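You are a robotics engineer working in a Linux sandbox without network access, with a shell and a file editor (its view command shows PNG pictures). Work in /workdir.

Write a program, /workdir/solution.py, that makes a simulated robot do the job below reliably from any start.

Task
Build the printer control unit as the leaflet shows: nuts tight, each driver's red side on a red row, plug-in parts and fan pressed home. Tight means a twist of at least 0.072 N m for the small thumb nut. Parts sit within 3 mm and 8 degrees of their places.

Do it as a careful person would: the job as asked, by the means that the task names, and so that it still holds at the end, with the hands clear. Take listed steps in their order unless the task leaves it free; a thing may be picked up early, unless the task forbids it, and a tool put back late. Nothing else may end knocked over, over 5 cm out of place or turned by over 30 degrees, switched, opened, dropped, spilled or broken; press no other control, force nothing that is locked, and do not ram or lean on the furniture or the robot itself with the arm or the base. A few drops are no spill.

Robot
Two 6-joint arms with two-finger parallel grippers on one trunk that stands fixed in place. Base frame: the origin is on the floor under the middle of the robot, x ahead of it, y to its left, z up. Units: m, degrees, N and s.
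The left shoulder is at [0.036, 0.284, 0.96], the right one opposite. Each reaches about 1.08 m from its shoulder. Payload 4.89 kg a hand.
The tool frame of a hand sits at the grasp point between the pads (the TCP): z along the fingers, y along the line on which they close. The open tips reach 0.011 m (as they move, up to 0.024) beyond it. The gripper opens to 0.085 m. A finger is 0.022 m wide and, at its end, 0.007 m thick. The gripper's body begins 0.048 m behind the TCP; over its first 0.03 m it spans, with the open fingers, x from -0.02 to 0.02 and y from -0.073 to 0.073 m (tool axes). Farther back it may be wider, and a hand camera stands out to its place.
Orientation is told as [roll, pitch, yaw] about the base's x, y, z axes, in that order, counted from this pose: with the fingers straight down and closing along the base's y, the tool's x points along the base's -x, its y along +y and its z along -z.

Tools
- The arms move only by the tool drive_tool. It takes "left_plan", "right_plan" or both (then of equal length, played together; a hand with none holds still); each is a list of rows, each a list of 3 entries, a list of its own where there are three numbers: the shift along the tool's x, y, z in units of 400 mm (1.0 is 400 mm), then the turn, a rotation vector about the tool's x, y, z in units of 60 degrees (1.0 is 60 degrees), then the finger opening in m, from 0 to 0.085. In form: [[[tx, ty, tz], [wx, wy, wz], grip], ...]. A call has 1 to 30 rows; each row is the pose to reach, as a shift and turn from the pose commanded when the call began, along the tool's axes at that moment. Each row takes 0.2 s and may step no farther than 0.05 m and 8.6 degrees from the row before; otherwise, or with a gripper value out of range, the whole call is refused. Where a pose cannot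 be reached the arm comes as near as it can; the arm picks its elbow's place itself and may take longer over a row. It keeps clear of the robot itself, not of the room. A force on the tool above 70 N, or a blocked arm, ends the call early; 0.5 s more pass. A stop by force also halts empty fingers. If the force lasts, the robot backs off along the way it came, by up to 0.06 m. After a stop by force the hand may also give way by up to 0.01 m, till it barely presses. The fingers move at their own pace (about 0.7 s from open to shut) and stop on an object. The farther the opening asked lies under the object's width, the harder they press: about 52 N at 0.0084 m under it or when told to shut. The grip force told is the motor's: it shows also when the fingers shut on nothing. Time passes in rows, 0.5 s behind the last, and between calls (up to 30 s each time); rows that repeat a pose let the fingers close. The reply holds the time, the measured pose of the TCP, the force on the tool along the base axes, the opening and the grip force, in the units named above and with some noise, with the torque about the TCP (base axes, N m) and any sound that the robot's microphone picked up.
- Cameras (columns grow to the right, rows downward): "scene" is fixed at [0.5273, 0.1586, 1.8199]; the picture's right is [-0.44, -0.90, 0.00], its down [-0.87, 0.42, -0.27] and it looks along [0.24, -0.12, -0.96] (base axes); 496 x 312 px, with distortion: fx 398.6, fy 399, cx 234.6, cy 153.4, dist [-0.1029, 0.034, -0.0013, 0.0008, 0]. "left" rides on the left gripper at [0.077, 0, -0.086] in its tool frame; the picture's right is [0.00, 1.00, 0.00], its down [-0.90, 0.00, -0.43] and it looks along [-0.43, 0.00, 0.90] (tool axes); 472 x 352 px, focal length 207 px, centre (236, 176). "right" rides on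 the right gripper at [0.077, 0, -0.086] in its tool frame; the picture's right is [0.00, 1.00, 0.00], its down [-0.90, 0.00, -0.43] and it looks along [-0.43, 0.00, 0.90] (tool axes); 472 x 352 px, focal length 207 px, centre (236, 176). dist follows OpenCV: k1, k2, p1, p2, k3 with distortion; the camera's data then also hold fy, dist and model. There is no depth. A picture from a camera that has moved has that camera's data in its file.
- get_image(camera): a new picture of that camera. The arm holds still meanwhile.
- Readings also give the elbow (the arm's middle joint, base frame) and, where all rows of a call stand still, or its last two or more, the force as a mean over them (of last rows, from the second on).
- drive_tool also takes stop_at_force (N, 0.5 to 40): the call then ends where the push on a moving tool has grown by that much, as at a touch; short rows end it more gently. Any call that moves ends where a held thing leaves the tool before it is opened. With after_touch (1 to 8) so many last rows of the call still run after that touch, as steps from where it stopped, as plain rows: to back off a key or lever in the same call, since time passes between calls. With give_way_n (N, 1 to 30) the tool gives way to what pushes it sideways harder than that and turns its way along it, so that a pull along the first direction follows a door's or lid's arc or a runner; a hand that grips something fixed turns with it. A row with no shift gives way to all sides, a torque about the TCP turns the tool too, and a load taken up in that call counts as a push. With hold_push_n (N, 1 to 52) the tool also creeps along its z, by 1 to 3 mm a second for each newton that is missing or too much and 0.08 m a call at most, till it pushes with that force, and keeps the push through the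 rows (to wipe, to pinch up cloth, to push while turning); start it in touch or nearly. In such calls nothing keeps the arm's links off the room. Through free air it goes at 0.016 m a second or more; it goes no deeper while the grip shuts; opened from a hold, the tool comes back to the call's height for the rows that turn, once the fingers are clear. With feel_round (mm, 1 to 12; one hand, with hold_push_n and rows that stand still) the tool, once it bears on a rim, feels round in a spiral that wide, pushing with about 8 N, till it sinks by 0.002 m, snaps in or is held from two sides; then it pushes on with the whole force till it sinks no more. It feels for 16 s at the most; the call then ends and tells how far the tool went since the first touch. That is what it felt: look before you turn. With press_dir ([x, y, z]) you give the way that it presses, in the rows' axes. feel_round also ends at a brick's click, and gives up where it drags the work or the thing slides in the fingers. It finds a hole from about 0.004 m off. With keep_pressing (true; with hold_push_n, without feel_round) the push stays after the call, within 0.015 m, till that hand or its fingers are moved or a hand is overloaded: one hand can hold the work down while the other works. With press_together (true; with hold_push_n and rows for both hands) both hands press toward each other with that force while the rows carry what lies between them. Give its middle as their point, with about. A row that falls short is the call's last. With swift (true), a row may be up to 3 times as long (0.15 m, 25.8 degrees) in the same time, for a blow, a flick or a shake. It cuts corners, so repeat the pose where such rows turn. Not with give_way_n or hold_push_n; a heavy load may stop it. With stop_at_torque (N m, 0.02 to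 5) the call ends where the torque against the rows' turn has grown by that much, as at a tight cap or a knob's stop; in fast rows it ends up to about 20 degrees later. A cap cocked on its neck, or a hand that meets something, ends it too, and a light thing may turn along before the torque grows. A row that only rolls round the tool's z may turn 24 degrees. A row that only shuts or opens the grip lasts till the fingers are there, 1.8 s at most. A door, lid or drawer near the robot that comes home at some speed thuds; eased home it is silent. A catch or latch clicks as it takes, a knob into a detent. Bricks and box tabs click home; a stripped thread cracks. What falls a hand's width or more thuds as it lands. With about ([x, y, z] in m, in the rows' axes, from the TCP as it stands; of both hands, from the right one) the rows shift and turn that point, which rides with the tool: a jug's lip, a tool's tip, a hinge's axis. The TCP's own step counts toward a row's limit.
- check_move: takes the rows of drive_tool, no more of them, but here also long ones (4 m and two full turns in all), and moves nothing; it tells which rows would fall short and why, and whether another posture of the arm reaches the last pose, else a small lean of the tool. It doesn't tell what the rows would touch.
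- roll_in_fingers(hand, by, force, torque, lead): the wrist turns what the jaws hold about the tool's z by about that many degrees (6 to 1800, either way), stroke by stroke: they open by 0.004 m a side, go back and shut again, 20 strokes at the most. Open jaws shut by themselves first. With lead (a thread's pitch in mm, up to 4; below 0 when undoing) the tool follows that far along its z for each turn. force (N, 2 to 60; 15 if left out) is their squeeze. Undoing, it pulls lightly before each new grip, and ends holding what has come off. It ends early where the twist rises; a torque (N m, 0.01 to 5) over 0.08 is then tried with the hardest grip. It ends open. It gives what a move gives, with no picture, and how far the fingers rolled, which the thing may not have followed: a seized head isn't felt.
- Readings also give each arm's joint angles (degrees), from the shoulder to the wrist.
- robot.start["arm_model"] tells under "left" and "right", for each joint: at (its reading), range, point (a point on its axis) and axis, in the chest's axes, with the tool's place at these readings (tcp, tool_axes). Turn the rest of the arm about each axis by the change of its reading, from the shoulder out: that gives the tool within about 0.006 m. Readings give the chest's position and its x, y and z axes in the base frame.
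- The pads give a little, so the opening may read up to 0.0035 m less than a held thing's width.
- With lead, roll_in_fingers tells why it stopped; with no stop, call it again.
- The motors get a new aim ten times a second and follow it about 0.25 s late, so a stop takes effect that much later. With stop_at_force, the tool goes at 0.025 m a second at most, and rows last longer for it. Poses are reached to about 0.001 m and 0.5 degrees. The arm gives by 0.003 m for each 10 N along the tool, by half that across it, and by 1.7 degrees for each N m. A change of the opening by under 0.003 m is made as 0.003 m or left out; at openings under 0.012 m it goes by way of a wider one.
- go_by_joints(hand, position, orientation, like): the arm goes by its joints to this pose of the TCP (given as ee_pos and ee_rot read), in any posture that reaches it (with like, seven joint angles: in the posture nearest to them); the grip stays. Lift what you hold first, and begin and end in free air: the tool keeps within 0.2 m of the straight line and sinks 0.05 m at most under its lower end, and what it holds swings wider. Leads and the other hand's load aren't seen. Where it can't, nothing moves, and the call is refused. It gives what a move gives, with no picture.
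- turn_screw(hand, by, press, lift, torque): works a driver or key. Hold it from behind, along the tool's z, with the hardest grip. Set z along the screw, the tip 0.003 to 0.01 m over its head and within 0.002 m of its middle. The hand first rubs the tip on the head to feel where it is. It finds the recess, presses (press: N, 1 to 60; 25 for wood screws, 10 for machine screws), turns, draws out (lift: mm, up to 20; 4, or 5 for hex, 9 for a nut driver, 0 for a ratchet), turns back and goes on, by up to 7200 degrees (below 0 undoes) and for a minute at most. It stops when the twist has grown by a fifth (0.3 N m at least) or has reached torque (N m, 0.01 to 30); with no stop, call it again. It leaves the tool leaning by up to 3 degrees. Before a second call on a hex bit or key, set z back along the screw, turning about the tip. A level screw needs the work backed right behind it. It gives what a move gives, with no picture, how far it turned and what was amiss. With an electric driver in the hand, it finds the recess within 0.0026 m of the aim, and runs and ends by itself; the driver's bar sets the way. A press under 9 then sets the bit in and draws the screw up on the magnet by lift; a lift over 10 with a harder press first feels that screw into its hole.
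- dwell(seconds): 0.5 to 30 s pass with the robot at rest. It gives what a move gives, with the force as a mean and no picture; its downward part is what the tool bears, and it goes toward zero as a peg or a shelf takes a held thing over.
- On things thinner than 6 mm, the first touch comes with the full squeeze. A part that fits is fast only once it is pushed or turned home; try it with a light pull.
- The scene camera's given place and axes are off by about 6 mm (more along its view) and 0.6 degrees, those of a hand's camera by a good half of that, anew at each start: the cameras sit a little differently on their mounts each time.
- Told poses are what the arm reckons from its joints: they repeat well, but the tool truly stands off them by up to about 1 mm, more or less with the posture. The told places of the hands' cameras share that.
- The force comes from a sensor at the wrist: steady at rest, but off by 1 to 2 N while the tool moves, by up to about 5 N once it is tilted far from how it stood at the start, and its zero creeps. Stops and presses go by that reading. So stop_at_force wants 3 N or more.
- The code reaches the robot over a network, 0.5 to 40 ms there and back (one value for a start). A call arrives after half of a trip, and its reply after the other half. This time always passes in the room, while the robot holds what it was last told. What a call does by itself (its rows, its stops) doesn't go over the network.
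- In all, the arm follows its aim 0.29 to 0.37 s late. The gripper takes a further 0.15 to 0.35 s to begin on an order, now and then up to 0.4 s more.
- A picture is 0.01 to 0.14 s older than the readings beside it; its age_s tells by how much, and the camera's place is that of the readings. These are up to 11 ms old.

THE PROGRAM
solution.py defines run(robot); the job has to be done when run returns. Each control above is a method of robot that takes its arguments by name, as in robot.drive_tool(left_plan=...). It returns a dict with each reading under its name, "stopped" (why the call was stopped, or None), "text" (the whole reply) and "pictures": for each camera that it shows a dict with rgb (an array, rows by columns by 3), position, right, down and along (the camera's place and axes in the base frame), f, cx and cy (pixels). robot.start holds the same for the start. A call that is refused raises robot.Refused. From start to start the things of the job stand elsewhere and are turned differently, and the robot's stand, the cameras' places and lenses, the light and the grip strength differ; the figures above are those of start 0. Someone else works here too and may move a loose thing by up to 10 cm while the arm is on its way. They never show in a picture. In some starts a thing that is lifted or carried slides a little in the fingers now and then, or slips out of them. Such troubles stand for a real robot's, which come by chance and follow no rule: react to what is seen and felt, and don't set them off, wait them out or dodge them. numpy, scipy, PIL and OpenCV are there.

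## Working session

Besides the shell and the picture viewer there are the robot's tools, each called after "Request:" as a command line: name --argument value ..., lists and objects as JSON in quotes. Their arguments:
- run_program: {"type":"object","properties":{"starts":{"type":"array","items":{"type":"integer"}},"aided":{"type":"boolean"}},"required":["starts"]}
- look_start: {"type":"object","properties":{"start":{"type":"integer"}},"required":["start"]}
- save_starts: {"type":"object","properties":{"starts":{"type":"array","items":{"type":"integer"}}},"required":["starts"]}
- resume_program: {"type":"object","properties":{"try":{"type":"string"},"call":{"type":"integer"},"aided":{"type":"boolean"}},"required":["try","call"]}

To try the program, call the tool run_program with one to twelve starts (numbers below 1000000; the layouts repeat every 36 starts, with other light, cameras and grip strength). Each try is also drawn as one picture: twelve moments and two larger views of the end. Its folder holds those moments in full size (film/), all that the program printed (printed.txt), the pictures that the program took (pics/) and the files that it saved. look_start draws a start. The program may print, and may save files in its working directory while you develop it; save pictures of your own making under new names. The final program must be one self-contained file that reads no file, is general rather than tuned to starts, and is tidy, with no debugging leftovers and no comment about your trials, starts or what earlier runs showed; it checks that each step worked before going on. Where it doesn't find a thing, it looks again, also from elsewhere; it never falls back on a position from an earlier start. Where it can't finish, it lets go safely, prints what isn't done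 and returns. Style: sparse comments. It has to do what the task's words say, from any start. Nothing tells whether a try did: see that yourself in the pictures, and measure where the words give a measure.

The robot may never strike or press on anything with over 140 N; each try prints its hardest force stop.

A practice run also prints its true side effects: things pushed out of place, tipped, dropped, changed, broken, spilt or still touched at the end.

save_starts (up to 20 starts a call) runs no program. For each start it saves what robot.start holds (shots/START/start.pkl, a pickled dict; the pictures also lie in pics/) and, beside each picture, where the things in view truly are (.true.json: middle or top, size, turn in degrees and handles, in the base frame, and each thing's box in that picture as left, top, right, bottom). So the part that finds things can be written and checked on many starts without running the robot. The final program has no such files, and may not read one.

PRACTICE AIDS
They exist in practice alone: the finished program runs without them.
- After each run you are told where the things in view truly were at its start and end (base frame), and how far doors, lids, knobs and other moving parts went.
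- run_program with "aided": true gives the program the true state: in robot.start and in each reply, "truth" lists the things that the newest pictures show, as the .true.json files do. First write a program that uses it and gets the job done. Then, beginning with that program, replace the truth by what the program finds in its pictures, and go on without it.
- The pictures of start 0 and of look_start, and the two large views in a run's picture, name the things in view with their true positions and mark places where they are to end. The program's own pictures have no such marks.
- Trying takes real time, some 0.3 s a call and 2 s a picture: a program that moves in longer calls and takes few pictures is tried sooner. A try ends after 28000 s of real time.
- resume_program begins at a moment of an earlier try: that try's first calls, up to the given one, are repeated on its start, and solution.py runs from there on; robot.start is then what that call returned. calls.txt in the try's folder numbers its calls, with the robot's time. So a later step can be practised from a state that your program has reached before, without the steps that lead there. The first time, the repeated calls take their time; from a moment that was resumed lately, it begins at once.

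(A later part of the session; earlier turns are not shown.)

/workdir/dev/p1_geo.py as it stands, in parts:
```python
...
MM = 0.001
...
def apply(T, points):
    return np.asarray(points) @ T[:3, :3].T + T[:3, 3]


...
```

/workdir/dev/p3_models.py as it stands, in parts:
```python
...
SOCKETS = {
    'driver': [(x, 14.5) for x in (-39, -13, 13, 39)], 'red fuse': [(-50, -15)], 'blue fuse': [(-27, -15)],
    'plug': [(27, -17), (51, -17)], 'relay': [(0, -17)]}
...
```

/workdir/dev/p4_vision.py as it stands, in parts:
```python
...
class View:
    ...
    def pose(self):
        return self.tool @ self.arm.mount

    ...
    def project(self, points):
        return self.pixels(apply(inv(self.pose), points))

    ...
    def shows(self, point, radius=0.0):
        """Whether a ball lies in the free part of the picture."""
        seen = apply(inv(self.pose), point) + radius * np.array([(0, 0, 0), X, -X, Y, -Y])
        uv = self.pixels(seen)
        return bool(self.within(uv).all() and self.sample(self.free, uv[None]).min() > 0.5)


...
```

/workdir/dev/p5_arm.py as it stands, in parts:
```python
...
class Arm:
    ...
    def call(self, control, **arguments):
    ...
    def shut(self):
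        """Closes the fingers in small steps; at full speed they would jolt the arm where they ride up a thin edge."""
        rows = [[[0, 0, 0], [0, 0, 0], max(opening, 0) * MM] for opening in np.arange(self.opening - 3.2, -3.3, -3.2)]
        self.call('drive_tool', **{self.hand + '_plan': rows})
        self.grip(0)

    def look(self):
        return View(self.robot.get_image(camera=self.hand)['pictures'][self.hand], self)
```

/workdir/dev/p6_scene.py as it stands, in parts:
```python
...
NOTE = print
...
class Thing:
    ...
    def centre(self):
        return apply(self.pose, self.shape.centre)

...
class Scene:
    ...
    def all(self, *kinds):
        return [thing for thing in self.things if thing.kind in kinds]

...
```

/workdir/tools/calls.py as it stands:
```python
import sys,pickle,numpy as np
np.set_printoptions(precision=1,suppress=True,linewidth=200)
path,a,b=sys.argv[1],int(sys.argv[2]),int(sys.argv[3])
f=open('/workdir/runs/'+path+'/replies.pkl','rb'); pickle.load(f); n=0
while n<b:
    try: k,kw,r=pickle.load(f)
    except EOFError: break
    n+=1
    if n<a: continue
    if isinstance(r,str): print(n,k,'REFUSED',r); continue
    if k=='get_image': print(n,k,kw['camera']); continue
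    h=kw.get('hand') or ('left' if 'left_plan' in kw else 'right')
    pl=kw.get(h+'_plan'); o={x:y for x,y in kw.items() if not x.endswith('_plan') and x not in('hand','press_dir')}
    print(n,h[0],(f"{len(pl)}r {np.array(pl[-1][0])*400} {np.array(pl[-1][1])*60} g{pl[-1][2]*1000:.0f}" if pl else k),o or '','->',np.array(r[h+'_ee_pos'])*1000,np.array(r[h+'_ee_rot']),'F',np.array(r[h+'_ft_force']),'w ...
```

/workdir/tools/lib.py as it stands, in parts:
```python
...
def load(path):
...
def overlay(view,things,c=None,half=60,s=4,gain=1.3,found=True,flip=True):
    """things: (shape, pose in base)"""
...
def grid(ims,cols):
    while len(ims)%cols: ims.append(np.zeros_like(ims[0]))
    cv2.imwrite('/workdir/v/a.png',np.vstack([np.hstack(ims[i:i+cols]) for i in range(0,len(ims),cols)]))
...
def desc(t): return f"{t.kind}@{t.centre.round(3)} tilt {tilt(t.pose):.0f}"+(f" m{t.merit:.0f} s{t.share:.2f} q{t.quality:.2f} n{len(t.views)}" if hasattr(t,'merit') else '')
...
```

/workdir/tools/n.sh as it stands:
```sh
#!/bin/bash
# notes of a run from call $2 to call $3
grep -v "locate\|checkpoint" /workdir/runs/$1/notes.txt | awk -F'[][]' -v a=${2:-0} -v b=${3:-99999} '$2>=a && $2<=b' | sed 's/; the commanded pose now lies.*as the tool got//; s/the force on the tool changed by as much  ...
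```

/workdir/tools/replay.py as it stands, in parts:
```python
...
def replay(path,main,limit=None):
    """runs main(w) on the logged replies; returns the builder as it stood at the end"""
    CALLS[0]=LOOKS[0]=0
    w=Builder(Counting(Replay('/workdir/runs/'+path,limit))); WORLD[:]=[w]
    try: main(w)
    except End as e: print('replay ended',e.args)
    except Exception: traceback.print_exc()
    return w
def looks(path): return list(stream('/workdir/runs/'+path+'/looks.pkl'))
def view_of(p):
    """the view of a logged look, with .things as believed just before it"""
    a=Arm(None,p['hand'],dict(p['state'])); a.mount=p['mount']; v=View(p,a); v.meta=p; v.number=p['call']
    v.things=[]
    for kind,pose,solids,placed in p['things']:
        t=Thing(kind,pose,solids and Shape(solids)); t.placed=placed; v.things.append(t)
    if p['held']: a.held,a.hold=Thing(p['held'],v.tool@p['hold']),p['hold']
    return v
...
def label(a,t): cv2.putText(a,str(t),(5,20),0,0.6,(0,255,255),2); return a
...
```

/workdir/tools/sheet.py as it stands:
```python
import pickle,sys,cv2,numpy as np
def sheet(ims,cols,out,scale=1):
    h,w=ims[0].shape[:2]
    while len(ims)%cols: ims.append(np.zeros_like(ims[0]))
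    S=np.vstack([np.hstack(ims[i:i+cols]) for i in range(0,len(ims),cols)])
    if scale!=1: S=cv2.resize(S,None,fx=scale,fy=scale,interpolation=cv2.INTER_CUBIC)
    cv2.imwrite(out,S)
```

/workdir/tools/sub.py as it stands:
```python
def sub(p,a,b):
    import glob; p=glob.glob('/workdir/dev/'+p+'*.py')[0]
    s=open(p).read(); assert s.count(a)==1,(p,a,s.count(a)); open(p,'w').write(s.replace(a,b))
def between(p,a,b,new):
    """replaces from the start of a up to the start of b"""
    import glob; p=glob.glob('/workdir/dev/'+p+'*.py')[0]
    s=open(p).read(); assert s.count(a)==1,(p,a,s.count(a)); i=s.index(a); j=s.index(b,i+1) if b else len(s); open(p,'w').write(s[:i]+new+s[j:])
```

```bash
cd /workdir; python3 tools/calls.py 031_start46 590 650 | cut -c1-190
```

```text
590 l 1r [0. 0. 0.] [-0. -0. -0.] g0  -> [904.8 497.8 755.4] [ -0.9   0.  -10.6] F [ 0.5 -0.6  2.3] w19.1 t 1854.9  
591 l 5r [  0.   -0.1 -27. ] [-0. -0. -0.] g0 {'stop_at_force': 6} -> [904.5 498.  782. ] [ -0.9   0.1 -10.6] F [ 0.4 -0.4  2.1] w19.1 t 1856.8  
592 l 21r [ 4.2 -1.7 11.9] [-1.1  1.  90. ] g0  -> [900.2 497.1 770.6] [   0.1    0.4 -100.8] F [ 0.4 -0.4  2.2] w19.1 t 1861.7  
593 l 7r [-0.1 -0.  20. ] [-0. -0.  0.] g0 {'stop_at_force': 4} -> [900.7 497.3 755.3] [   0.1    0.4 -100.7] F [ 0.6 -0.4  3.1] w19.1 t 1863.7 stopped in row 7 (left ha 
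594 l 1r [ 0.   0.  -0.6] [0. 0. 0.] g0  -> [900.7 497.3 755.3] [   0.1    0.4 -100.7] F [ 0.8 -0.6  2.7] w19.1 t 1864.6  
595 l 1r [0. 0. 0.] [0. 0. 0.] g29  -> [900.5 497.2 756.1] [   0.1    0.4 -100.7] F [ 0.8 -0.6  2.8] w28.8 t 1865.8  
596 l 4r [  0.   0. -25.] [0. 0. 0.] g29  -> [900.4 497.1 780.9] [   0.1    0.4 -100.7] F [ 0.2 -0.8  1.9] w28.8 t 1867.3  
597 l 30r [ -6.7  -1.7 -74.2] [   1.3   -0.3 -151.9] g32  -> [897.5 490.3 854.8] [-0.2  0.3 51.2] F [ 0.5 -0.5  2.7] w32.0 t 1874.1  
598 l 9r [-0.3 -1.8 49.6] [  0.2   0.4 -28.1] g32  -> [898.9 488.8 805.3] [-0.2  0.8 79.3] F [ 0.2 -0.6  2.6] w32.0 t 1876.6  
599 get_image left
600 l 6r [-0.2  1.2 32.1] [ 0.9 -0.7  1. ] g32  -> [897.9 488.9 773.6] [-1.1  0.1 78.2] F [ 0.1 -0.5  2.8] w32.0 t 1878.7  
601 l 1r [-0. -0.  0.] [-0. -0. -0.] g32  -> [897.9 488.9 773.6] [-1.   0.1 78.2] F [ 0.1 -0.5  2.9] w32.0 t 1879.6  
602 l 7r [ 0.2  0.  21.4] [ 0.1  0.  -0.1] g32 {'stop_at_force': 4} -> [898.  489.  753.9] [-1.   0.  78.3] F [-0.1 -0.7  5.5] w32.0 t 1881.7  
603 l 11r [0 0 0] [0 0 0] g0  -> [898.5 488.5 754.7] [-1.2 -0.1 78.3] F [-1.1 -0.3  8.9] w18.0 t 1885.4  
604 l 1r [0. 0. 0.] [0. 0. 0.] g0  -> [898.5 488.5 754.7] [-1.2 -0.1 78.3] F [-1.2 -0.1  9. ] w18.0 t 1886.2  
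605 l 6r [ -0.   -0.2 -27. ] [0. 0. 0.] g0 {'stop_at_force': 6} -> [898.  488.7 778.8] [-1.2  0.  78.3] F [ 0.5 -0.1  2.1] w18.0 t 1888.1  
606 l 30r [159.6  78.7 -21.2] [ 55.5   1.7 148.5] g0  -> [788.5 348.6 799.4] [-10.  -39.8 -75.2] F [-0.1 -1.   0.8] w18.0 t 1894.9  
607 l 5r [-6.1 -9.6  6.4] [-0.2 -2.5 11.4] g0  -> [779.7 338.2 799.9] [  0.2 -43.3 -90.2] F [-0.1 -1.   0.7] w18.0 t 1896.6  
608 get_image left
609 r 27r [-178.9  708.1   87.8] [-42.1   0.3   0.2] g17  -> [779.3 267.5 845.1] [42.5  0.1  0. ] F [-1.4  0.9  0.7] w16.9 t 1903.2  
610 r 4r [-0.1 -0.2 29.3] [ 0.1 -0.1  0. ] g17  -> [778.7 287.1 823.1] [42.5  0.1  0. ] F [-1.5  0.8  0.4] w16.9 t 1904.7  
611 get_image right
612 r 5r [-0.7  0.2 15.8] [ 0.1 -0.1  0. ] g17 {'stop_at_force': 4} -> [779.5 297.8 811.7] [42.3 -0.2 -0.3] F [-1.3  0.6  0.5] w16.9 t 1906.4  
613 r 6r [0 0 0] [0 0 0] g0  -> [779.5 297.8 811.7] [42.3 -0.3 -0.1] F [-1.7  0.7  0.4] w5.8 t 1917.9  
614 r 1r [0. 0. 0.] [ 0.  0. -0.] g0  -> [779.5 297.8 811.7] [42.3 -0.3 -0.1] F [-1.6  0.9  0.4] w5.8 t 1918.8  
615 l 1r [0. 0. 0.] [-0. -0.  0.] g30  -> [779.9 338.2 799.7] [  0.  -43.3 -90.2] F [-0.2 -1.   0.8] w29.9 t 1920.1  
616 l 5r [  0.   0. -50.] [-0. -0.  0.] g30  -> [779.8 372.6 836.6] [  0.  -43.3 -90.2] F [-0.2 -1.3  0.6] w29.9 t 1921.8  
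617 l 23r [ -15.6 -180.  -114. ] [-33.9  33.8 -85.5] g30  -> [600.1 439.5 929.1] [ 0.1 -0.3 -0.2] F [ 0.8 -0.3  2.3] w29.9 t 1927.1  
618 r 21r [ 59.6 -47.2 -95.9] [ 33.1  33.2 -85.7] g0  -> [719.7 199.5 851.1] [ 0.   0.2 89.9] F [-0.3  0.3  0.4] w5.0 t 1932.0  
619 get_image right
620 r 17r [175.  -81.8  16. ] [ 1.3  0.  -0. ] g0  -> [801.1  23.7 835.7] [-1.7  0.1 89.9] F [-0.5  0.6  0.6] w5.0 t 1936.2  
621 get_image right
622 r 3r [-0.4 -0.1  6.6] [-0.4  0.2  0.1] g0 {'stop_at_force': 6} -> [801.6  24.1 828.7] [-1.   0.3 89.9] F [-0.4  0.4  0.9] w5.0 t 1937.7  
623 get_image right
624 r 1r [-0.3  2.4 -0.1] [0.2 0.  0.1] g0  -> [799.4  24.4 828.8] [-1.   0.3 89.9] F [-0.1  0.2  0.8] w5.0 t 1938.7  
625 r 7r [-0.1  0.4 10.8] [0.2 0.  0.1] g0 {'stop_at_force': 5} -> [799.2  24.3 826.8] [-1.   0.3 89.9] F [-0.5  0.2  1.5] w5.0 t 1940.1 stopped in row 5 (right h 
626 r 2r [ 0.  -0.1 -4. ] [ 0. -0. -0.] g0  -> [799.1  24.2 830.5] [-1.4  0.5 89.9] F [-0.3  0.4  0.4] w5.0 t 1941.2  
627 r 1r [-0.2 -2.3  0.8] [-0.2 -0.2  0.1] g0  -> [801.5  24.1 829.5] [-1.   0.3 89.4] F [-0.3  0.2  0.7] w5.0 t 1942.1  
628 r 7r [-0.4  0.3 10.5] [ 0.2  0.  -0.4] g0 {'stop_at_force': 5} -> [801.2  24.1 825.8] [-1.3 -0.2 89.9] F [0.5 0.5 0.7] w5.0 t 1943.7 stopped in row 6 (right h 
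629 r 8r [-0.1 -0.1  0. ] [ 0.  0. -0.] g0 {'hold_push_n': 25} -> [801.2  25.  812.4] [-1.6  0.  90. ] F [-4.1 -0.6 22.8] w5.0 t 1946.0  
630 r 2r [  0.1  -0.2 -10.9] [-0.  0.  0.] g0  -> [801.3  25.  812.5] [-1.4  0.  90. ] F [1.  2.2 4.5] w5.0 t 1947.1  
631 r 3r [ 0. -0.  0.] [-0.  0.  0.] g0 {'hold_push_n': 25, 'feel_round': 2} -> [800.3  24.5 812.8] [-1.7 -0.4 89. ] F [2.5 5.5 8.3] w5.0 t 1964.4  
632 r 1r [-0.  -0.1 -3.6] [ 0. -0.  0.] g0  -> [799.9  23.5 813.3] [-1.8 -0.3 89.9] F [2.4 3.4 2.1] w5.0 t 1965.3  
633 r 8r [-0.6 -0.4  0. ] [-0. -0. -0.] g0 {'hold_push_n': 25} -> [800.4  23.6 812.4] [-1.9 -0.2 89.9] F [-5.2 -1.1 25.3] w5.0 t 1967.6  
634 r 8r [ 0.2  0.9 -0. ] [-0.  0. -0.] g0 {'hold_push_n': 50} -> [800.2  23.6 812.1] [-2.3 -0.3 89.9] F [-7.6 -3.3 49.1] w5.0 t 1969.9  
635 r 8r [ 0.6  1.3 -0.1] [ 0.  0. -0.] g0 {'hold_push_n': 52} -> [800.1  23.6 812. ] [-2.7 -0.4 89.9] F [-5.3 -2.7 51.2] w5.0 t 1972.2  
636 r 4r [ -0.3  -2.9 -25. ] [ 0.  0. -0.] g0  -> [800.4  23.5 812.5] [-1.8 -0.3 89.9] F [ 0.7  3.  11.1] w5.0 t 1973.7  
637 r 1r [-0.  -0.2 -5. ] [-0. -0. -0.] g0  -> [800.3  23.2 812.8] [-1.7 -0.2 89.9] F [2.5 3.6 2.5] w5.0 t 1974.5  
638 r 2r [0.  1.4 0. ] [ 0. -0.  0.] g0  -> [800.   23.  812.9] [-1.9 -0.2 89.9] F [4.7 3.6 1.5] w5.0 t 1975.6  
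639 r 2r [ 0.  -2.8  0. ] [-0.  0. -0.] g0  -> [800.7  23.1 812.9] [-1.5 -0.1 89.9] F [-1.   2.2  3.3] w5.0 t 1976.7  
640 r 2r [0.  1.4 0. ] [-0. -0. -0.] g0  -> [800.6  23.1 812.9] [-1.6 -0.1 89.9] F [1.3 3.1 3.2] w5.0 t 1977.8  
641 r 7r [ -0.   -0.5 -19.5] [-0.  0. -0.] g0 {'stop_at_force': np.float64(11.2)} -> [799.2  22.2 831. ] [-1.5  0.  89.9] F [-0.1  0.3  0.7] w5.0 t 1979.9  
642 r 11r [-69.9   1.5  29.4] [-0.3  0.3  0.1] g0  -> [797.9  91.9 801.8] [-1.2  0.4 89.9] F [-0.5  0.6  0.8] w5.0 t 1982.9  
643 get_image right
644 r 1r [-0. -0.  0.] [ 0. -0.  0.] g0  -> [798.   91.9 802. ] [-1.2  0.4 89.9] F [-0.4  0.5  0.8] w5.0 t 1984.0  
645 r 7r [-20.2  18.3  17.1] [0. 0. 0.] g0  -> [780.5 111.7 784.1] [-1.2  0.4 89.9] F [-0.5  0.2  0.8] w5.0 t 1986.2  
646 r 7r [-0.1  0.4 20. ] [ 0. -0.  0.] g0 {'stop_at_force': 4} -> [780.9 111.7 764. ] [-1.2  0.4 89.9] F [-0.3  0.   1.1] w5.0 t 1988.3  
647 r 1r [0. 0. 0.] [ 0. -0.  0.] g15  -> [780.9 111.7 764. ] [-1.2  0.4 89.9] F [-0.1  0.2  0.8] w14.8 t 1989.6  
648 r 4r [ -0.  -0. -25.] [ 0. -0.  0.] g15  -> [780.1 112.1 789. ] [-1.2  0.4 89.9] F [-0.3  0.   0.6] w14.8 t 1991.1  
649 r 3r [ -0.   0. -30.] [ 0. -0.  0.] g15  -> [779.2 112.7 819. ] [-1.2  0.4 89.9] F [-0.2  0.2  0.5] w14.8 t 1992.4  
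650 r 7r [ 4.2 -1.6 21.4] [-1.6 -8.2  0.1] g85  -> [781.8 107.8 798.3] [ 0.5 -7.5 89.8] F [-0.7  0.1  0.7] w85.3 t 1996.0  
```

```bash
cd /workdir; cat tools/lib.py | head -80; cat > /tmp/a.py <<'E'
exec(open('/workdir/tools/replay.py').read())
L=looks('031_start46')
print([(p['call'],p['hand'][0]) for p in L if p['call']>540])
E
python3 /tmp/a.py
```

```text
import sys,pickle,glob,time
sys.path.insert(0,'/workdir/tools')
from sheet import sheet
for _f in sorted(glob.glob('/workdir/dev/p[1-9]_*.py')): exec(compile(open(_f).read(),_f,'exec'),globals())
np.set_printoptions(precision=4,suppress=True,linewidth=200)
def load(path):
    L=pickle.load(open(path,'rb')); rd={}; rd.update(L[0]['state']); arms={h:Arm(None,h,rd) for h in HANDS}; views=[]; truth=[]
    for p in L:
        rd.update(p['state']); v=View(p,arms[p['hand']]); v.meta=p; views.append(v)
        if 'mount' in p: arms[p['hand']].mount=p['mount']
        tr=p.get('truth') or []
        for t in tr['things'] if isinstance(tr,dict) else tr:
            if not any(u['name']==t['name'] and u['centre']==t['centre'] for u in truth): truth.append(t)
    return arms,views,truth
def overlay(view,things,c=None,half=60,s=4,gain=1.3,found=True,flip=True):
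    """things: (shape, pose in base)"""
    things=[(sh,inv(view.pose)@T) for sh,T in things]
    if c is None: c=view.pixels(apply(things[0][1],things[0][0].centre))
    hx,hy=(half,half) if np.isscalar(half) else half
    o=np.round(c).astype(int)-(hx,hy); o=np.clip(o,-300,450)
    a=cv2.copyMakeBorder(np.clip(view.rgb,0,255),500,500,500,500,0)[o[1]+500:o[1]+500+2*hy,o[0]+500:o[0]+500+2*hx,::-1]
    a=(255*(a/255.)**(1/gain)).astype(np.uint8)
    a=np.ascontiguousarray(cv2.resize(a,None,fx=s,fy=s,interpolation=cv2.INTER_CUBIC))
    for i,(sh,T) in enumerate(things):
        P,uv,n,w,cl=find_edges(view,sh,T,things[:i]+things[i+1:],2)
        if not len(P): continue
        for q,r,k in zip(view.pixels(apply(T,P)),uv,cl):
            cv2.circle(a,tuple(np.round(((q-o+0.5)*s-0.5)*16).astype(int)),14,(255,0,255),-1,cv2.LINE_AA,4)
            if found and k>0.3: cv2.circle(a,tuple(np.round(((r-o+0.5)*s-0.5)*16).astype(int)),10,(255,255,0),-1,cv2.LINE_AA,4)
    return np.ascontiguousarray(a[::-1,::-1]) if flip else a
def signmap(v):
    col=np.array([(0,0,255),(255,80,0),(0,255,0),(0,255,255),(0,120,255),(255,255,255),(90,0,90)],np.float32)
    a=np.einsum('khw,kc->hwc',v.signs[:7]/255,col)+(1-v.free)[...,None]*60
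    return np.ascontiguousarray(np.clip(a,0,255).astype(np.uint8)[::-1,::-1])
def raw(v): return np.ascontiguousarray(np.clip(v.rgb,0,255).astype(np.uint8)[::-1,::-1,::-1])

NAMES={'power supply':'supply','printer mainboard':'board','nylon standoff':'standoff','small thumb nut':'nut','stepper driver':'driver','red fuse':'red fuse','blue fuse':'blue fuse','yellow relay':'relay','green terminal plug':'plug','orange fan bridge':'fan','grey parts caddy':'caddy'}
def truth_of(v):
    tr=v.meta.get('truth') or []
    return tr['things'] if isinstance(tr,dict) else tr
def grid(ims,cols):
    while len(ims)%cols: ims.append(np.zeros_like(ims[0]))
    cv2.imwrite('/workdir/v/a.png',np.vstack([np.hstack(ims[i:i+cols]) for i in range(0,len(ims),cols)]))
def offline(path):
    arms,views,truth=load(path); w=Workcell.__new__(Workcell); w.arms=list(arms.values()); w.scene=Scene(); w.sweep=lambda:views[:12]
    for a in w.arms: a.mount=CAMERA
    w.survey(); return w,views,truth
def truth_in(views):
    out=[]
    for v in views:
        for t in truth_of(v):
            if not any(u['name']==t['name'] and u['centre']==t['centre'] for u in out): out.append(t)
    return out
def tilt(T): return np.degrees(np.arccos(np.clip(T[2,2],-1,1)))
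def desc(t): return f"{t.kind}@{t.centre.round(3)} tilt {tilt(t.pose):.0f}"+(f" m{t.merit:.0f} s{t.share:.2f} q{t.quality:.2f} n{len(t.views)}" if hasattr(t,'merit') else '')
def last(): return sorted(glob.glob('/workdir/runs/*'))[-1]
def inhand(v,half=45,s=4,hold=None,**k):
    return overlay(v,[(SHAPES[v.meta['held']],v.tool@(v.meta['hold'] if hold is None else hold))],half=half,s=s,**k)
[(545, 'r'), (547, 'r'), (549, 'r'), (569, 'l'), (584, 'l'), (599, 'l'), (608, 'l'), (611, 'r'), (619, 'r'), (621, 'r'), (623, 'r'), (643, 'r'), (651, 'r'), (654, 'l'), (663, 'l'), (667, 'r'), (675, 'r'), (677, 'r'), (679, 'r'), (708, 'r'), (711, 'l'), (715, 'l'), (719, 'r'), (731, 'r'), (734, 'l'), (738, 'l'), (740, 'l'), (742, 'l'), (744, 'l'), (746, 'l'), (748, 'l'), (751, 'r'), (753, 'r'), (755, 'r'), (757, 'r'), (759, 'r'), (761, 'r'), (765, 'r'), (770, 'l'), (774, 'r'), (782, 'r'), (784, 'r'), (786, 'r'), (808, 'r'), (810, 'r'), (812, 'r'), (843, 'r'), (846, 'l'), (849, 'l'), (851, 'l'), (853, 'l'), (855, 'l'), (857, 'l'), (860, 'r'), (872, 'r'), (875, 'l')]
```

```bash
cd /workdir; cat > /tmp/a.py <<'E'
exec(open('/workdir/tools/replay.py').read())
L={p['call']:p for p in looks('031_start46')}
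ims=[]
for c in (549,623,643,708,711,719,786,808,843,846,855,860):
    v=view_of(L[c]); b=[t for t in v.things if t.kind=='board'][0]
    k='red fuse' if c==549 else 'blue fuse'
    P=apply(b.pose,np.array([*SOCKETS[k][0],14])*MM)
    cc=v.project(P) if c!=643 else v.project(v.arm.held.centre)
    a=overlay(v,[],c=cc,half=40,s=4,found=False)
    ims.append(label(a,c))
grid(ims,4)
E
python3 /tmp/a.py
```

```text
(no output)
```

View /workdir/v/a.png

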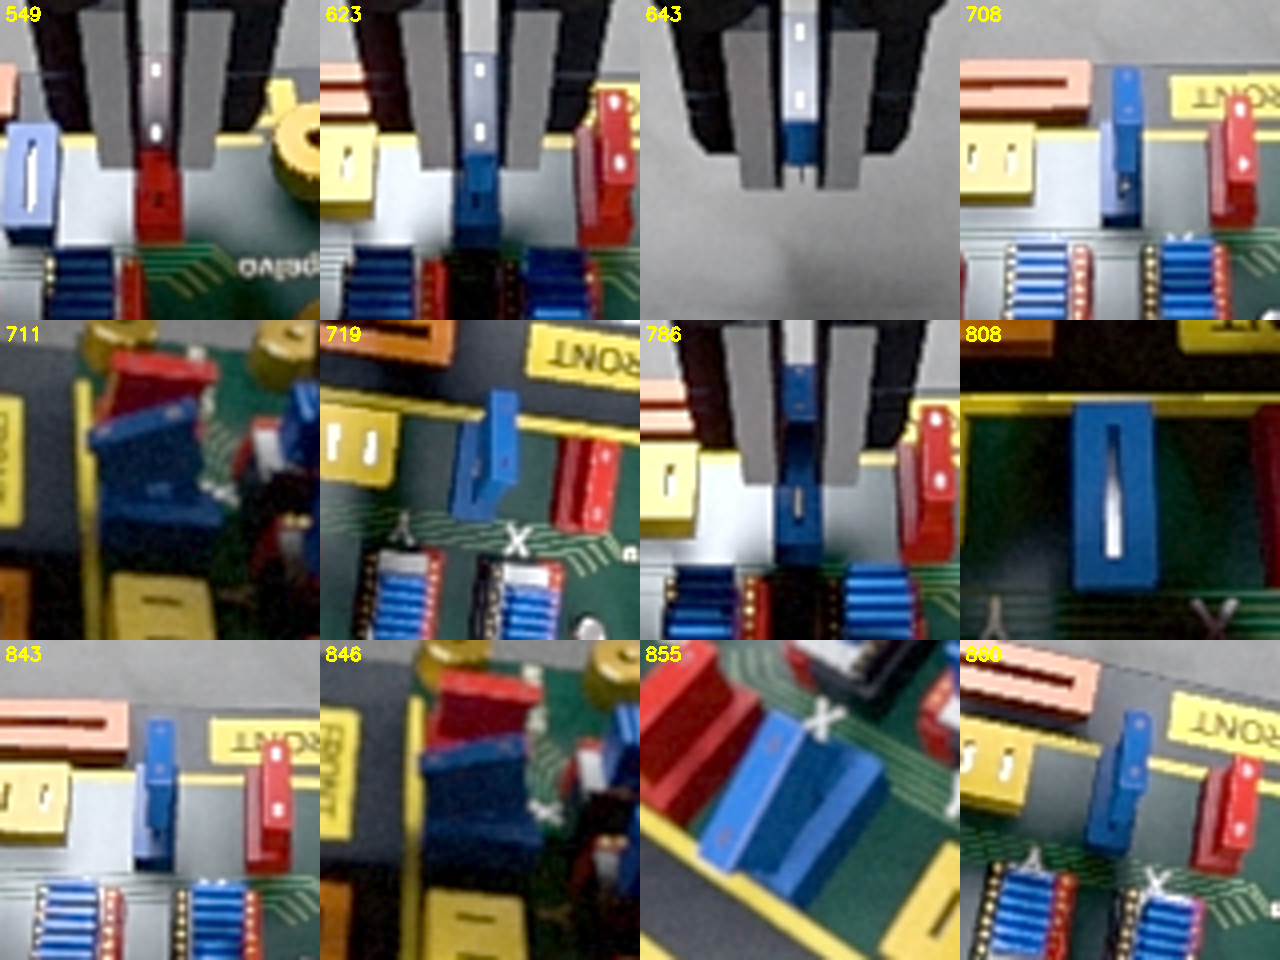

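```bash
cd /workdir; cat tools/ins.py; for d in runs/0{26,27,30,31}_*; do grep -E "=== slot|touch|press|felt|probe|caught" $d/notes.txt | grep -v "^\[.*\]    |\|descent\|handover" | awk -v d=${d#runs/} '/=== slot/{if(f)print d,s; f=($0~/fuse/); s=""; next} f{ sub(/^\[[0-9]+\] +/,""); if($1=="touch") s=s" T"$6; else if($1=="press") s=s" P"$2"/"$(NF-1)"/"$NF; else if($1=="felt:") s=s" F"$3; else if($1=="probe") s=s" pr"$4; else if($1=="pressed") s=s" ="$2 } END{if(f)print d,s}' | cut -c1-200; done
```

```text
import sys,glob,re,subprocess
for run in sys.argv[1:]:
  for d in sorted(glob.glob(f'/workdir/runs/{run}_*')):
    name=d.split('/')[-1]
    L=subprocess.run(['/workdir/tools/n.sh',name,'0','9999','200'],capture_output=True,text=True).stdout.split('\n')
    out=[];cur=None
    for l in L:
        m=re.match(r'\[(\d+)\] touch (driver|red fuse|blue fuse|plug|relay|fan) (\S+) rise (\S+)',l)
        if m and float(m[3])!=0: cur=[m[2].split()[-1][:3]+':']; out.append(cur)
        elif cur is not None:
            if 'felt: rise' in l: cur.append('F')
            m=re.search(r'press (\d+) \[.*\] (\d) ',l)
            if m: cur.append(m[1][0]+('!' if m[2]!='0' else ''))
            if 'heard: snap' in l and not any('!' in c for c in cur): cur.append('*')
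            if 'probe' in l or 'SETBACK' in l or 'hold' in l: cur=None
    print(name[4:],' '.join(''.join(c).replace('*2!','2!').replace('*5!','5!') for c in out))
026_start37  T7.1 T6.1 F4.7 P25/1/820.4 pr0.5 P25/0/823.8 P50/0/823.6 =0.0
026_start37 
026_start37  T7.9 T5.8 F-0.2 pr0.1 P25/0/823.6 P50/0/823.6 =0.2
026_start48  T6.9 T4.8 P25/1/820.3 pr-0.1 P25/0/823.9 P50/0/823.6 =-0.0
026_start48 
026_start48 
026_start48  T7.6 T4.7 P25/1/819.7 pr0.1 P25/0/824.0 P50/0/823.8 =0.0
026_start54 
026_start54 
026_start54 
026_start54 
026_start54 
026_start54  T7.3 T6.6 F4.2 P25/1/820.6 pr0.3 P25/0/824.8 P50/0/824.5 =0.0
026_start54  T6.1 T5.1 P25/1/819.3 pr0.2 P25/0/824.8 P50/0/824.6 =0.1
027_start38 
027_start38 
027_start38 
027_start38 
027_start38  T6.0 T5.4 P25/1/818.8 pr-0.2 P25/0/823.7 P50/0/823.6 =-0.3
027_start38  T7.1 T4.7 P25/1/820.1 pr-0.3 P25/0/823.7 P50/0/823.6 =-0.4
027_start39  T6.7 T4.7 P25/1/819.0 pr0.3 P25/0/824.7 P50/0/824.5 =0.1
027_start39  T5.3 T4.6 P25/1/818.6 pr0.3 P25/0/824.8 P50/0/824.6 =0.4
027_start41 
027_start41  T4.7 T6.5 F5.8 T7.5 T4.9 P25/1/818.8 pr-0.1 P25/0/823.7 P50/0/823.4 =-0.1
027_start41  T7.3 T5.4 P25/1/819.3 pr0.3 P25/0/823.9 P50/0/823.7 =0.4
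027_start79  T6.4 T5.3 P25/1/818.9 pr0.4 P25/0/824.4 P50/0/824.3 =0.5
027_start79  T6.6 T5.0 P25/1/819.4 pr0.2 P25/0/824.3 P50/0/824.3 =0.3
030_start40 
030_start40 
030_start40  T6.7 T5.1 F3.7 P25/1/818.2 pr0.1 P25/0/824.1 P50/0/823.6 =-0.5
030_start40  T6.0 T4.8 F-1.3 pr-0.6 P25/0/823.1 P50/0/823.0 =-0.6
030_start42  T5.3 T5.6 F-5.6 P25/0/812.5 P50/0/812.3 P52/0/812.3 T1.2
030_start42  T5.9 T5.3 F-0.8 pr0.4 P25/0/824.7 P50/0/824.5 =0.4
030_start42  T5.8 T4.9 F-6.7 P25/0/812.6 P50/0/812.3 P52/0/812.3 pr3.9 P25/1/825.0 =0.3
030_start44  T7.4 T4.9 F3.0 P25/1/819.7 pr0.4 P25/0/825.1 P50/0/825.0 =0.3
030_start44  T7.0 T4.8 F-0.4 pr0.1 P25/0/825.1 P50/0/824.9 =0.2
030_start45  T7.3 T4.9 F-8.6 P25/0/811.4 P50/0/811.1 P52/0/811.1 pr4.9 P25/1/823.5 =-0.0
030_start45  T7.8 T5.1 F-0.5 pr-0.1 P25/0/823.4 P50/0/823.4 =-0.2
031_start46 
031_start46  T7.4 T4.9 P25/1/820.8 pr0.5 P25/0/824.8 P50/0/824.6 =0.7
031_start46  T7.3 T5.3 P25/0/812.4 F-7.2 P25/0/812.4 P50/0/812.1 P52/0/812.0
031_start46  T7.1 T5.0 P25/0/812.5 F-7.3 P25/0/812.5 P50/0/811.9 P52/0/811.9 pr8.5
031_start46 
031_start46 
031_start46 
031_start46  T7.0 T1.5 P25/0/821.4 F1.5 P25/0/821.3 P50/0/820.9 P52/0/820.2 T8.7 T5.3 P25/0/820.0 F0.6 P25/0/818.4 P50/0/818.2 P52/0/818.1 pr6.3 P25/0/830.2 P50/0/829.8 P52/0/829.7 P62/0/829.6 =5.8
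031_start46 
031_start46 
031_start46 
031_start49  T5.8 T4.6 P25/1/818.6 pr-0.1 P25/0/823.9 P50/0/823.7 =0.0
031_start49 
031_start49 
031_start49 
031_start49 
031_start49 
031_start49 
031_start49 
031_start49 
031_start49 
031_start50  T6.9 T4.5 P25/1/820.3 pr-0.0 P25/0/824.5 P50/0/824.2 =-0.2
031_start50 
031_start50  T6.7 T4.5 P25/1/819.5 pr-0.1 P25/0/824.4 P50/0/824.2 =-0.2
031_start52 
031_start52 
031_start52  T8.5 T5.1 P25/1/820.9 pr0.4 P25/0/823.7 P50/0/823.3 =0.2
031_start52  T7.6 T4.8 P25/1/819.9 pr-0.1 P25/0/823.7 P50/0/823.4 =-0.4
```

```bash
cd /workdir; cat > /tmp/a.py <<'E'
import pickle,glob,numpy as np
for d in sorted(glob.glob('/workdir/runs/02[67]_*')+glob.glob('/workdir/runs/03[01]_*')):
    f=open(d+'/replies.pkl','rb'); pickle.load(f); n=0; out=[]
    while True:
        try: k,kw,r=pickle.load(f)
        except Exception: break
        n+=1
        if isinstance(r,str) or k!='drive_tool': continue
        h='left' if 'left_plan' in kw else 'right'
        if kw.get('hold_push_n')==25 and 2<r[h+'_grip_width']*1000<7 : out.append(f"{n}:{r[h+'_grasp_force']:.0f}/{r[h+'_ee_pos'][2]*1000:.0f}")
    print(d[-11:],' '.join(out))
E
python3 /tmp/a.py
```

```text
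026_start37 520:48/825 522:48/820 589:48/820
026_start43 
026_start48 676:46/820 747:46/820
026_start54 631:55/824 633:55/821 700:56/819
027_start38 646:55/819 690:55/820
027_start39 598:51/819 657:50/819
027_start41 622:46/824 642:46/819 685:46/819
027_start79 517:56/819 559:56/819
030_start40 570:46/823 572:46/818 616:46/819
030_start42 568:10/813 569:11/812 633:61/818 678:11/813 679:11/813
030_start44 539:50/824 541:50/820 587:51/820
030_start45 549:9/812 550:10/811 616:55/820
031_start46 555:53/821 629:10/812 631:9/813 633:10/812 689:11/812 691:11/813 692:10/812 794:53/821 796:53/821 798:53/821 818:53/820 820:54/818 821:53/818
031_start47 
031_start49 507:45/819
031_start50 623:50/820 692:50/820
031_start51 
031_start52 603:43/821 647:44/820
```

```bash
cd /workdir; cat > /tmp/a.py <<'E'
import pickle,glob,numpy as np,collections
res=collections.defaultdict(list)
for d in sorted(glob.glob('/workdir/runs/03[01]_*')):
    f=open(d+'/replies.pkl','rb'); pickle.load(f); n=0; last=None; t0=0
    while True:
        try: k,kw,r=pickle.load(f)
        except Exception: break
        n+=1
        if isinstance(r,str) or k!='drive_tool': continue
        h='left' if 'left_plan' in kw else 'right'
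        pl=kw[h+'_plan']
        if last: 
            res[last[0]].append(last[1]+f">{r[h+'_grip_width']*1000:.1f}/{r[h+'_grasp_force']:.0f}"); last=None
        if len(pl)>2 and all(row[0]==[0,0,0] for row in pl) and r[h+'_grip_width']<0.0105:
            last=(tuple(round(row[2]*1000,1) for row in pl[-3:]),f"{d[-2:]}[{n}] {r[h+'_grip_width']*1000:.1f}/{r[h+'_grasp_force']:.0f} {r['time_s']-t0:.0f}s")
        t0=r['time_s']
for k,v in sorted(res.items()): print(k,len(v),' | '.join(v[:14]))
E
python3 /tmp/a.py
```

```text
(0.0, 0.0, 0.0) 3 42[459] 9.1/37 17s>9.1/37 | 45[380] 9.1/35 17s>9.1/34 | 49[413] 9.2/37 17s>9.2/37
(np.float64(3.8), np.float64(0.6), 0.0) 1 52[534] 0.0/36 10s>0.0/36
(np.float64(4.0), np.float64(0.8), 0.0) 12 40[803] 6.0/47 2s>6.0/48 | 42[860] 6.1/11 12s>6.1/11 | 44[45] 6.1/51 2s>6.1/51 | 44[765] 6.1/13 12s>6.1/14 | 45[33] 6.0/6 12s>6.0/7 | 45[803] 6.0/9 12s>6.0/8 | 46[32] 6.1/12 12s>6.1/11 | 47[88] 5.9/51 2s>5.9/51 | 49[32] 6.0/46 2s>6.0/47 | 50[849] 6.0/10 12s>6.0/10 | 52[804] 6.0/5 12s>6.0/4 | 52[818] 6.0/44 2s>6.0/45
(np.float64(4.2), np.float64(1.0), 0.0) 4 40[499] 0.0/39 4s>0.0/38 | 40[517] 0.0/40 3s>0.0/40 | 46[505] 6.8/0 2s>0.0/47 | 52[551] 0.0/0 3s>0.0/0
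(np.float64(4.4), np.float64(1.2), 0.0) 18 40[551] 5.2/46 2s>5.2/47 | 40[598] 5.6/46 2s>5.6/46 | 42[550] 5.7/11 12s>5.7/11 | 42[615] 5.3/62 3s>5.3/61 | 42[660] 5.7/11 12s>5.7/11 | 44[521] 5.1/50 3s>5.1/51 | 44[569] 5.8/50 3s>5.8/51 | 45[530] 5.7/10 12s>5.7/10 | 45[599] 5.7/55 3s>5.7/56 | 46[539] 5.0/53 3s>5.0/54 | 46[613] 5.8/10 12s>5.8/10 | 46[669] 5.0/11 12s>5.0/10 | 46[723] 6.1/41 2s>6.1/41 | 49[489] 5.6/46 3s>5.6/45
(np.float64(5.4), np.float64(2.2), 0.0) 32 40[324] 9.2/18 12s>9.2/18 | 40[372] 9.2/38 2s>9.2/37 | 40[418] 9.2/38 2s>9.2/37 | 40[463] 9.2/30 2s>9.2/30 | 42[330] 9.1/39 2s>9.1/39 | 42[387] 9.1/38 2s>9.1/38 | 42[445] 9.1/38 2s>9.1/38 | 42[503] 9.1/38 2s>9.1/39 | 44[297] 9.3/40 2s>9.3/40 | 44[347] 9.3/40 2s>9.3/40 | 44[404] 9.3/38 2s>9.3/39 | 44[478] 9.3/39 2s>9.3/39 | 45[307] 9.1/34 2s>9.1/35 | 45[361] 9.1/35 3s>9.1/35
(np.float64(6.2), np.float64(3.0), 0.0) 2 46[778] 5.0/53 2s>5.0/54 | 46[864] 5.8/18 8s>5.8/18
```

```bash
cd /workdir; python3 tools/calls.py 031_start46 29 34 | cut -c1-200; grep -n "" runs/031_start46/calls.txt | sed -n 28,36p | cut -c1-160; cp solution.py /tmp/solution_debug_031.py; cat > solution.py <<'E'
import numpy as np
def run(robot):
    h = 'left' if robot.start['left_grip_width'] < 0.03 else 'right'
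    t = [robot.start['time_s']]
    def go(ops):
        r = robot.drive_tool(**{h + '_plan': [[[0, 0, 0], [0, 0, 0], float(o) / 1000] for o in ops]})
        s = '%.1f/%.0f/%.0fs' % (r[h + '_grip_width'] * 1000, r[h + '_grasp_force'], r['time_s'] - t[0])
        t[0] = r['time_s']
        return s, r[h + '_grasp_force']
    for name, ops in (('A', [16.8, 13.6, 10.4, 7.2, 4, 0.8, 0]), ('B', np.linspace(20, 0, 7)[1:]), ('C', [16, 12, 8, 4, 0]), ('D', [16.6, 13.3, 10, 6.7, 0])):
        out = []
        for k in range(10):
            go([20])
            s, f = go(ops)
            if f < 25:
                s += ' fix ' + go([3.5, 0])[0]
            out.append(s)
        print(name, ' | '.join(out))
    go([20])
E
```

```text
29 l 6r [-1.8  0.9 16.5] [-0.2  0.4  0.1] g20  -> [706.2   0.4 788.5] [ -0.2   0.  -19.5] F [ 0.2 -0.1  0.2] w20.2 t 51.4  
30 l 1r [0. 0. 0.] [ 0. -0. -0.] g20  -> [706.2   0.4 788.5] [ -0.2   0.  -19.5] F [-0.1 -0.2 -0.1] w20.2 t 52.3  
31 l 6r [ 0.  -0.6 18.3] [-0.2  0.4  0.1] g20 {'stop_at_force': 4} -> [705.5  -0.6 769.8] [  0.4   0.3 -19.5] F [ 0.  -0.3  0.1] w20.2 t 54.2  
32 l 7r [0 0 0] [0 0 0] g0  -> [705.8   0.1 770.1] [  0.3   0.4 -19.7] F [ 0.2 -0.4  0.3] w6.1 t 66.3  
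33 l 1r [-0.  0.  0.] [ 0. -0.  0.] g0  -> [705.8   0.1 770.1] [  0.3   0.4 -19.7] F [ 0.  -0.3  0.1] w6.1 t 67.2  
34 l 6r [  0.1   0.  -27. ] [ 0. -0.  0.] g0 {'stop_at_force': 6} -> [706.5  -0.2 797.3] [  0.4   0.3 -19.6] F [-0.3 -0.1 -0.8] w6.1 t 69.1  
28:28 48.3 s get_image
29:29 51.4 s drive_tool
30:30 52.3 s drive_tool
31:31 54.2 s drive_tool
32:32 66.3 s drive_tool
33:33 67.2 s drive_tool
34:34 69.1 s drive_tool
35:35 75.9 s drive_tool
36:36 78.3 s drive_tool
```

Request:
resume_program --try "031_start46" --call 31

```text
start 46: the program ran to its end; ended at 255 s after 87 calls; force stops 0; side effects: none; picture: runs/032_start46/film.png
truly, at the start (base frame, m): power supply middle [0.843, 0.107, 0.758], turned -179.0 degrees; printer mainboard middle [0.92, -0.19, 0.747], turned -84.0 degrees; nylon standoff middle [0.671, 0.108, 0.736], turned -49.0 degrees; nylon standoff middle [0.828, 0.199, 0.736], turned 162.0 degrees; nylon standoff middle [0.873, 0.216, 0.736], turned -45.0 degrees; nylon standoff middle [0.921, 0.52, 0.736], turned -112.0 degrees; small thumb nut middle [0.782, -0.178, 0.736], turned -70.0 degrees; small thumb nut middle [0.69, -0.173, 0.736], turned -180.0 degrees; small thumb nut middle [0.723, -0.282, 0.736], turned -54.0 degrees; small thumb nut middle [0.911, -0.055, 0.736], turned -155.0 degrees; stepper driver middle [0.745, 0.325, 0.737], turned 18.0 degrees; stepper driver middle [0.776, 0.43, 0.737], turned 120.0 degrees; stepper driver middle [0.671, 0.371, 0.737], turned -173.0 degrees; stepper driver middle [0.826, 0.525, 0.737], turned -27.0 degrees; red fuse middle [0.705, 0.294, 0.732], turned 78.0 degrees; blue fuse middle [0.936, 0.436, 0.737], turned -14.0 degrees
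truly, at the end (base frame, m): power supply middle [0.843, 0.107, 0.758], turned -179.0 degrees; printer mainboard middle [0.92, -0.19, 0.747], turned -84.0 degrees; nylon standoff middle [0.671, 0.108, 0.736], turned -49.0 degrees; nylon standoff middle [0.828, 0.199, 0.736], turned 162.0 degrees; nylon standoff middle [0.873, 0.216, 0.736], turned -45.0 degrees; nylon standoff middle [0.921, 0.52, 0.736], turned -112.0 degrees; small thumb nut middle [0.782, -0.178, 0.736], turned -70.0 degrees; small thumb nut middle [0.69, -0.173, 0.736], turned -180.0 degrees; small thumb nut middle [0.723, -0.282, 0.736], turned -54.0 degrees; small thumb nut middle [0.911, -0.055, 0.736], turned -155.0 degrees; stepper driver middle [0.745, 0.325, 0.737], turned 18.0 degrees; stepper driver middle [0.776, 0.43, 0.737], turned 120.0 degrees; stepper driver middle [0.671, 0.371, 0.737], turned -173.0 degrees; stepper driver middle [0.826, 0.525, 0.737], turned -27.0 degrees; red fuse middle [0.705, 0.294, 0.732], turned 78.0 degrees; blue fuse middle [0.936, 0.436, 0.737], turned -14.0 degrees
A 6.1/54/2s | 6.1/11/12s fix 6.1/54/2s | 6.1/54/2s | 6.1/12/12s fix 6.1/54/2s | 6.1/54/2s | 6.1/54/2s | 6.1/53/2s | 6.1/10/12s fix 6.1/54/2s | 6.1/54/2s | 6.1/55/2s
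B 6.1/54/2s | 6.1/54/2s | 6.1/54/2s | 6.1/11/7s fix 6.1/55/2s | 6.1/54/2s | 6.1/54/2s | 6.1/54/2s | 6.1/18/7s fix 6.1/18/6s | 6.1/54/2s | 6.1/54/2s
C 6.1/54/3s | 6.1/6/8s fix 6.1/54/2s | 6.1/54/2s | 6.1/54/3s | 6.1/54/2s | 6.1/54/2s | 6.1/54/2s | 6.1/54/2s | 6.1/54/4s | 6.1/54/2s
D 6.1/55/2s | 6.1/54/2s | 6.1/54/2s | 6.1/54/2s | 6.1/54/2s | 6.1/54/2s | 6.1/54/2s | 6.1/54/2s | 6.1/54/2s | 6.1/54/2s
```

```bash
cd /workdir; cat > /tmp/a.py <<'E'
import pickle,glob,numpy as np,collections
for d in sorted(glob.glob('/workdir/runs/02[67]_*')+glob.glob('/workdir/runs/03[01]_*')):
    res=collections.defaultdict(list)
    f=open(d+'/replies.pkl','rb'); pickle.load(f); n=0; op={'left':1,'right':1}
    while True:
        try: k,kw,r=pickle.load(f)
        except Exception: break
        n+=1
        if isinstance(r,str) or k!='drive_tool': continue
        h='left' if 'left_plan' in kw else 'right'
        pl=kw[h+'_plan']
        if pl[-1][2]==0 and op[h]>0 and r[h+'_grip_width']>0.001: res[round(r[h+'_grip_width']*1000/3)*3].append(round(r[h+'_grasp_force']))
        op[h]=pl[-1][2]
    print(d[-11:],' '.join(f"{k}:{min(v)}-{max(v)}" for k,v in sorted(res.items())))
E
python3 /tmp/a.py
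```

```text
026_start37 6:48-50 9:50-51 12:51-51 15:50-52 18:51-51 21:50-51 45:50-50 57:50-50
026_start43 6:46-46 12:48-48 15:47-48 18:47-48 57:48-48
026_start48 6:46-48 9:48-49 12:49-49 15:48-49 18:48-49 21:48-49 39:48-48 57:48-48
026_start54 6:55-56 9:58-58 12:57-58 15:57-58 18:58-58 21:58-58 45:57-57 57:58-58
027_start38 6:54-55 9:56-57 12:56-57 15:56-58 18:57-57 21:56-57 39:56-56 57:55-55
027_start39 6:50-51 9:52-53 12:52-53 15:52-53 18:52-53 21:52-53 39:52-53 57:53-53
027_start41 6:46-47 9:48-49 12:48-49 15:48-50 18:48-49 21:48-50 27:49-49 39:49-49
027_start79 6:56-57 9:58-59 12:58-59 15:58-59 18:58-59 21:59-59 39:59-59 57:58-58
030_start40 6:46-47 9:18-38 12:29-49 15:29-49 18:49-49 21:47-49 27:48-48 39:46-46 57:47-47
030_start42 6:11-62 9:38-39 12:63-64 15:39-64 18:56-64 21:49-64 39:61-63
030_start44 6:13-51 9:38-40 12:48-53 15:32-53 18:52-53 21:51-54 24:51-51 39:52-52 57:51-51
030_start45 6:6-55 9:34-35 12:37-58 15:35-58 18:51-58 21:56-58 39:54-54 57:56-56
031_start46 6:0-53 9:31-53 12:37-56 15:34-56 18:36-56 21:55-56 24:53-53
031_start47 6:51-51 12:32-53 15:52-53 21:53-53 57:50-50
031_start49 6:46-46 9:36-37 12:29-48 15:42-48 18:48-48 21:47-48 57:46-46
031_start50 6:10-49 9:31-32 12:34-52 15:32-52 18:42-51 21:42-51 39:51-51 57:51-51
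031_start51 12:41-64 15:41-63 18:56-56 21:57-57
031_start52 6:5-44 9:28-34 12:33-46 15:31-46 18:34-39 21:35-44 45:46-46 57:44-44
```

```bash
cd /workdir; cat tools/sub.py; cat > /tmp/e.py <<'E'
exec(open('/workdir/tools/sub.py').read())
between('p5','    def shut(self):','    def look(self):','''    def shut(self):
        """Closes the fingers hard, but in small steps; at full speed they would jolt the arm where they ride up a thin edge."""
        openings = np.arange(self.opening - 3.2, max(self.span - 4, 6.5), -3.2).tolist()
        for _ in range(4):
            rows = [[[0, 0, 0], [0, 0, 0], opening * MM] for opening in openings + [0]]
            stopped = self.call('drive_tool', **{self.hand + '_plan': rows})['stopped']
            self.opening, openings = self.width if stopped else 0, [3.5]
            if stopped or self.readings[self.hand + '_grasp_force'] > 30:
                break
            NOTE('weak grip', self.readings[self.hand + '_grasp_force'])

''')
E
python3 /tmp/e.py; grep -n -A14 "def shut" dev/p5_arm.py; tools/n.sh 031_start49 0 60 200; tools/n.sh 031_start49 510 700 120 | head -30
```

```text
def sub(p,a,b):
    import glob; p=glob.glob('/workdir/dev/'+p+'*.py')[0]
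    s=open(p).read(); assert s.count(a)==1,(p,a,s.count(a)); open(p,'w').write(s.replace(a,b))
def between(p,a,b,new):
    """replaces from the start of a up to the start of b"""
    import glob; p=glob.glob('/workdir/dev/'+p+'*.py')[0]
    s=open(p).read(); assert s.count(a)==1,(p,a,s.count(a)); i=s.index(a); j=s.index(b,i+1) if b else len(s); open(p,'w').write(s[:i]+new+s[j:])
176:    def shut(self):
177-        """Closes the fingers hard, but in small steps; at full speed they would jolt the arm where they ride up a thin edge."""
178-        openings = np.arange(self.opening - 3.2, max(self.span - 4, 6.5), -3.2).tolist()
179-        for _ in range(4):
180-            rows = [[[0, 0, 0], [0, 0, 0], opening * MM] for opening in openings + [0]]
181-            stopped = self.call('drive_tool', **{self.hand + '_plan': rows})['stopped']
182-            self.opening, openings = self.width if stopped else 0, [3.5]
183-            if stopped or self.readings[self.hand + '_grasp_force'] > 30:
184-                break
185-            NOTE('weak grip', self.readings[self.hand + '_grasp_force'])
186-
187-    def look(self):
188-        return View(self.robot.get_image(camera=self.hand)['pictures'][self.hand], self)
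189-
190-
[26] site [ 0.7455 -0.0404  0.7296] ['fan']
[31] descent fan pass lowest False touched False early -0.9 [-0.3  1.  -0.3]
[33] grip width 6.0 of 5.5
[45] descent supply set lowest False touched False early 0.2 [-0.3  0.7 -0.3]
[47] grip width 12.0 of 12.0
[49] dragged [4.1 4.3 0. ] 12.0
[50]    |  ['heard: thud']
[53] === slot 0 standoff
[58] descent standoff set lowest False touched False early 0.2 [0.  0.9 0.4]
[60] grip width 12.7 of 12.9
[513] probe red fuse -0.1
[514]    press 25 [-6.2 -2.7 25.2] 0 823.9
[515]    press 50 [-9.9 -4.3 49.3] 0 823.7
[517] pressed 0.0 [0.  0.6 0.9]
[518] === slot 14 blue fuse
[518] SETBACK blue fuse Missing('it is not to be seen') pick 
[657] === slot 14 blue fuse
[657] SETBACK blue fuse Missing('it is not to be seen') pick 
```

```bash
cd /workdir; cat > /tmp/a.py <<'E'
exec(open('/workdir/tools/replay.py').read())
L=looks('031_start49')
ims=[]
P=np.array([0.841,0.079,0.733])
for p in L:
    if p['call']>56: break
    v=view_of(p)
    if v.shows(P):
        print(p['call'],p['hand'],(v.pose[:3,3]).round(3))
        a=overlay(v,[],c=v.project(P),half=40,s=4,found=False)
        ims.append(label(a,p['call']))
v=view_of([p for p in L if p['call']>26][0])
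print([desc(t) for t in v.things if abs(t.centre[1]-0.08)<0.15])
grid(ims[:12],4)
E
python3 /tmp/a.py
```

```text
2 left [0.653 0.09  0.986]
4 left [0.653 0.29  0.987]
10 left [0.779 0.29  0.971]
12 left [0.779 0.09  0.971]
15 right [ 0.653 -0.09   0.987]
25 right [ 0.78  -0.092  0.972]
28 left [0.684 0.007 0.891]
42 left [0.866 0.127 0.914]
53 left [0.7   0.037 0.924]
55 left [0.75  0.198 0.876]
['supply@[0.91  0.05  0.758] tilt 0', 'fan@[ 0.773 -0.02   0.752] tilt 90', 'blue fuse@[0.841 0.08  0.732] tilt 87', 'red fuse@[0.841 0.149 0.732] tilt 87', 'relay@[0.769 0.204 0.737] tilt 89', 'nut@[0.72  0.165 0.736] tilt 0', 'nut@[ 0.994 -0.007  0.737] tilt 41', 'standoff@[0.747 0.117 0.736] tilt 2']
```

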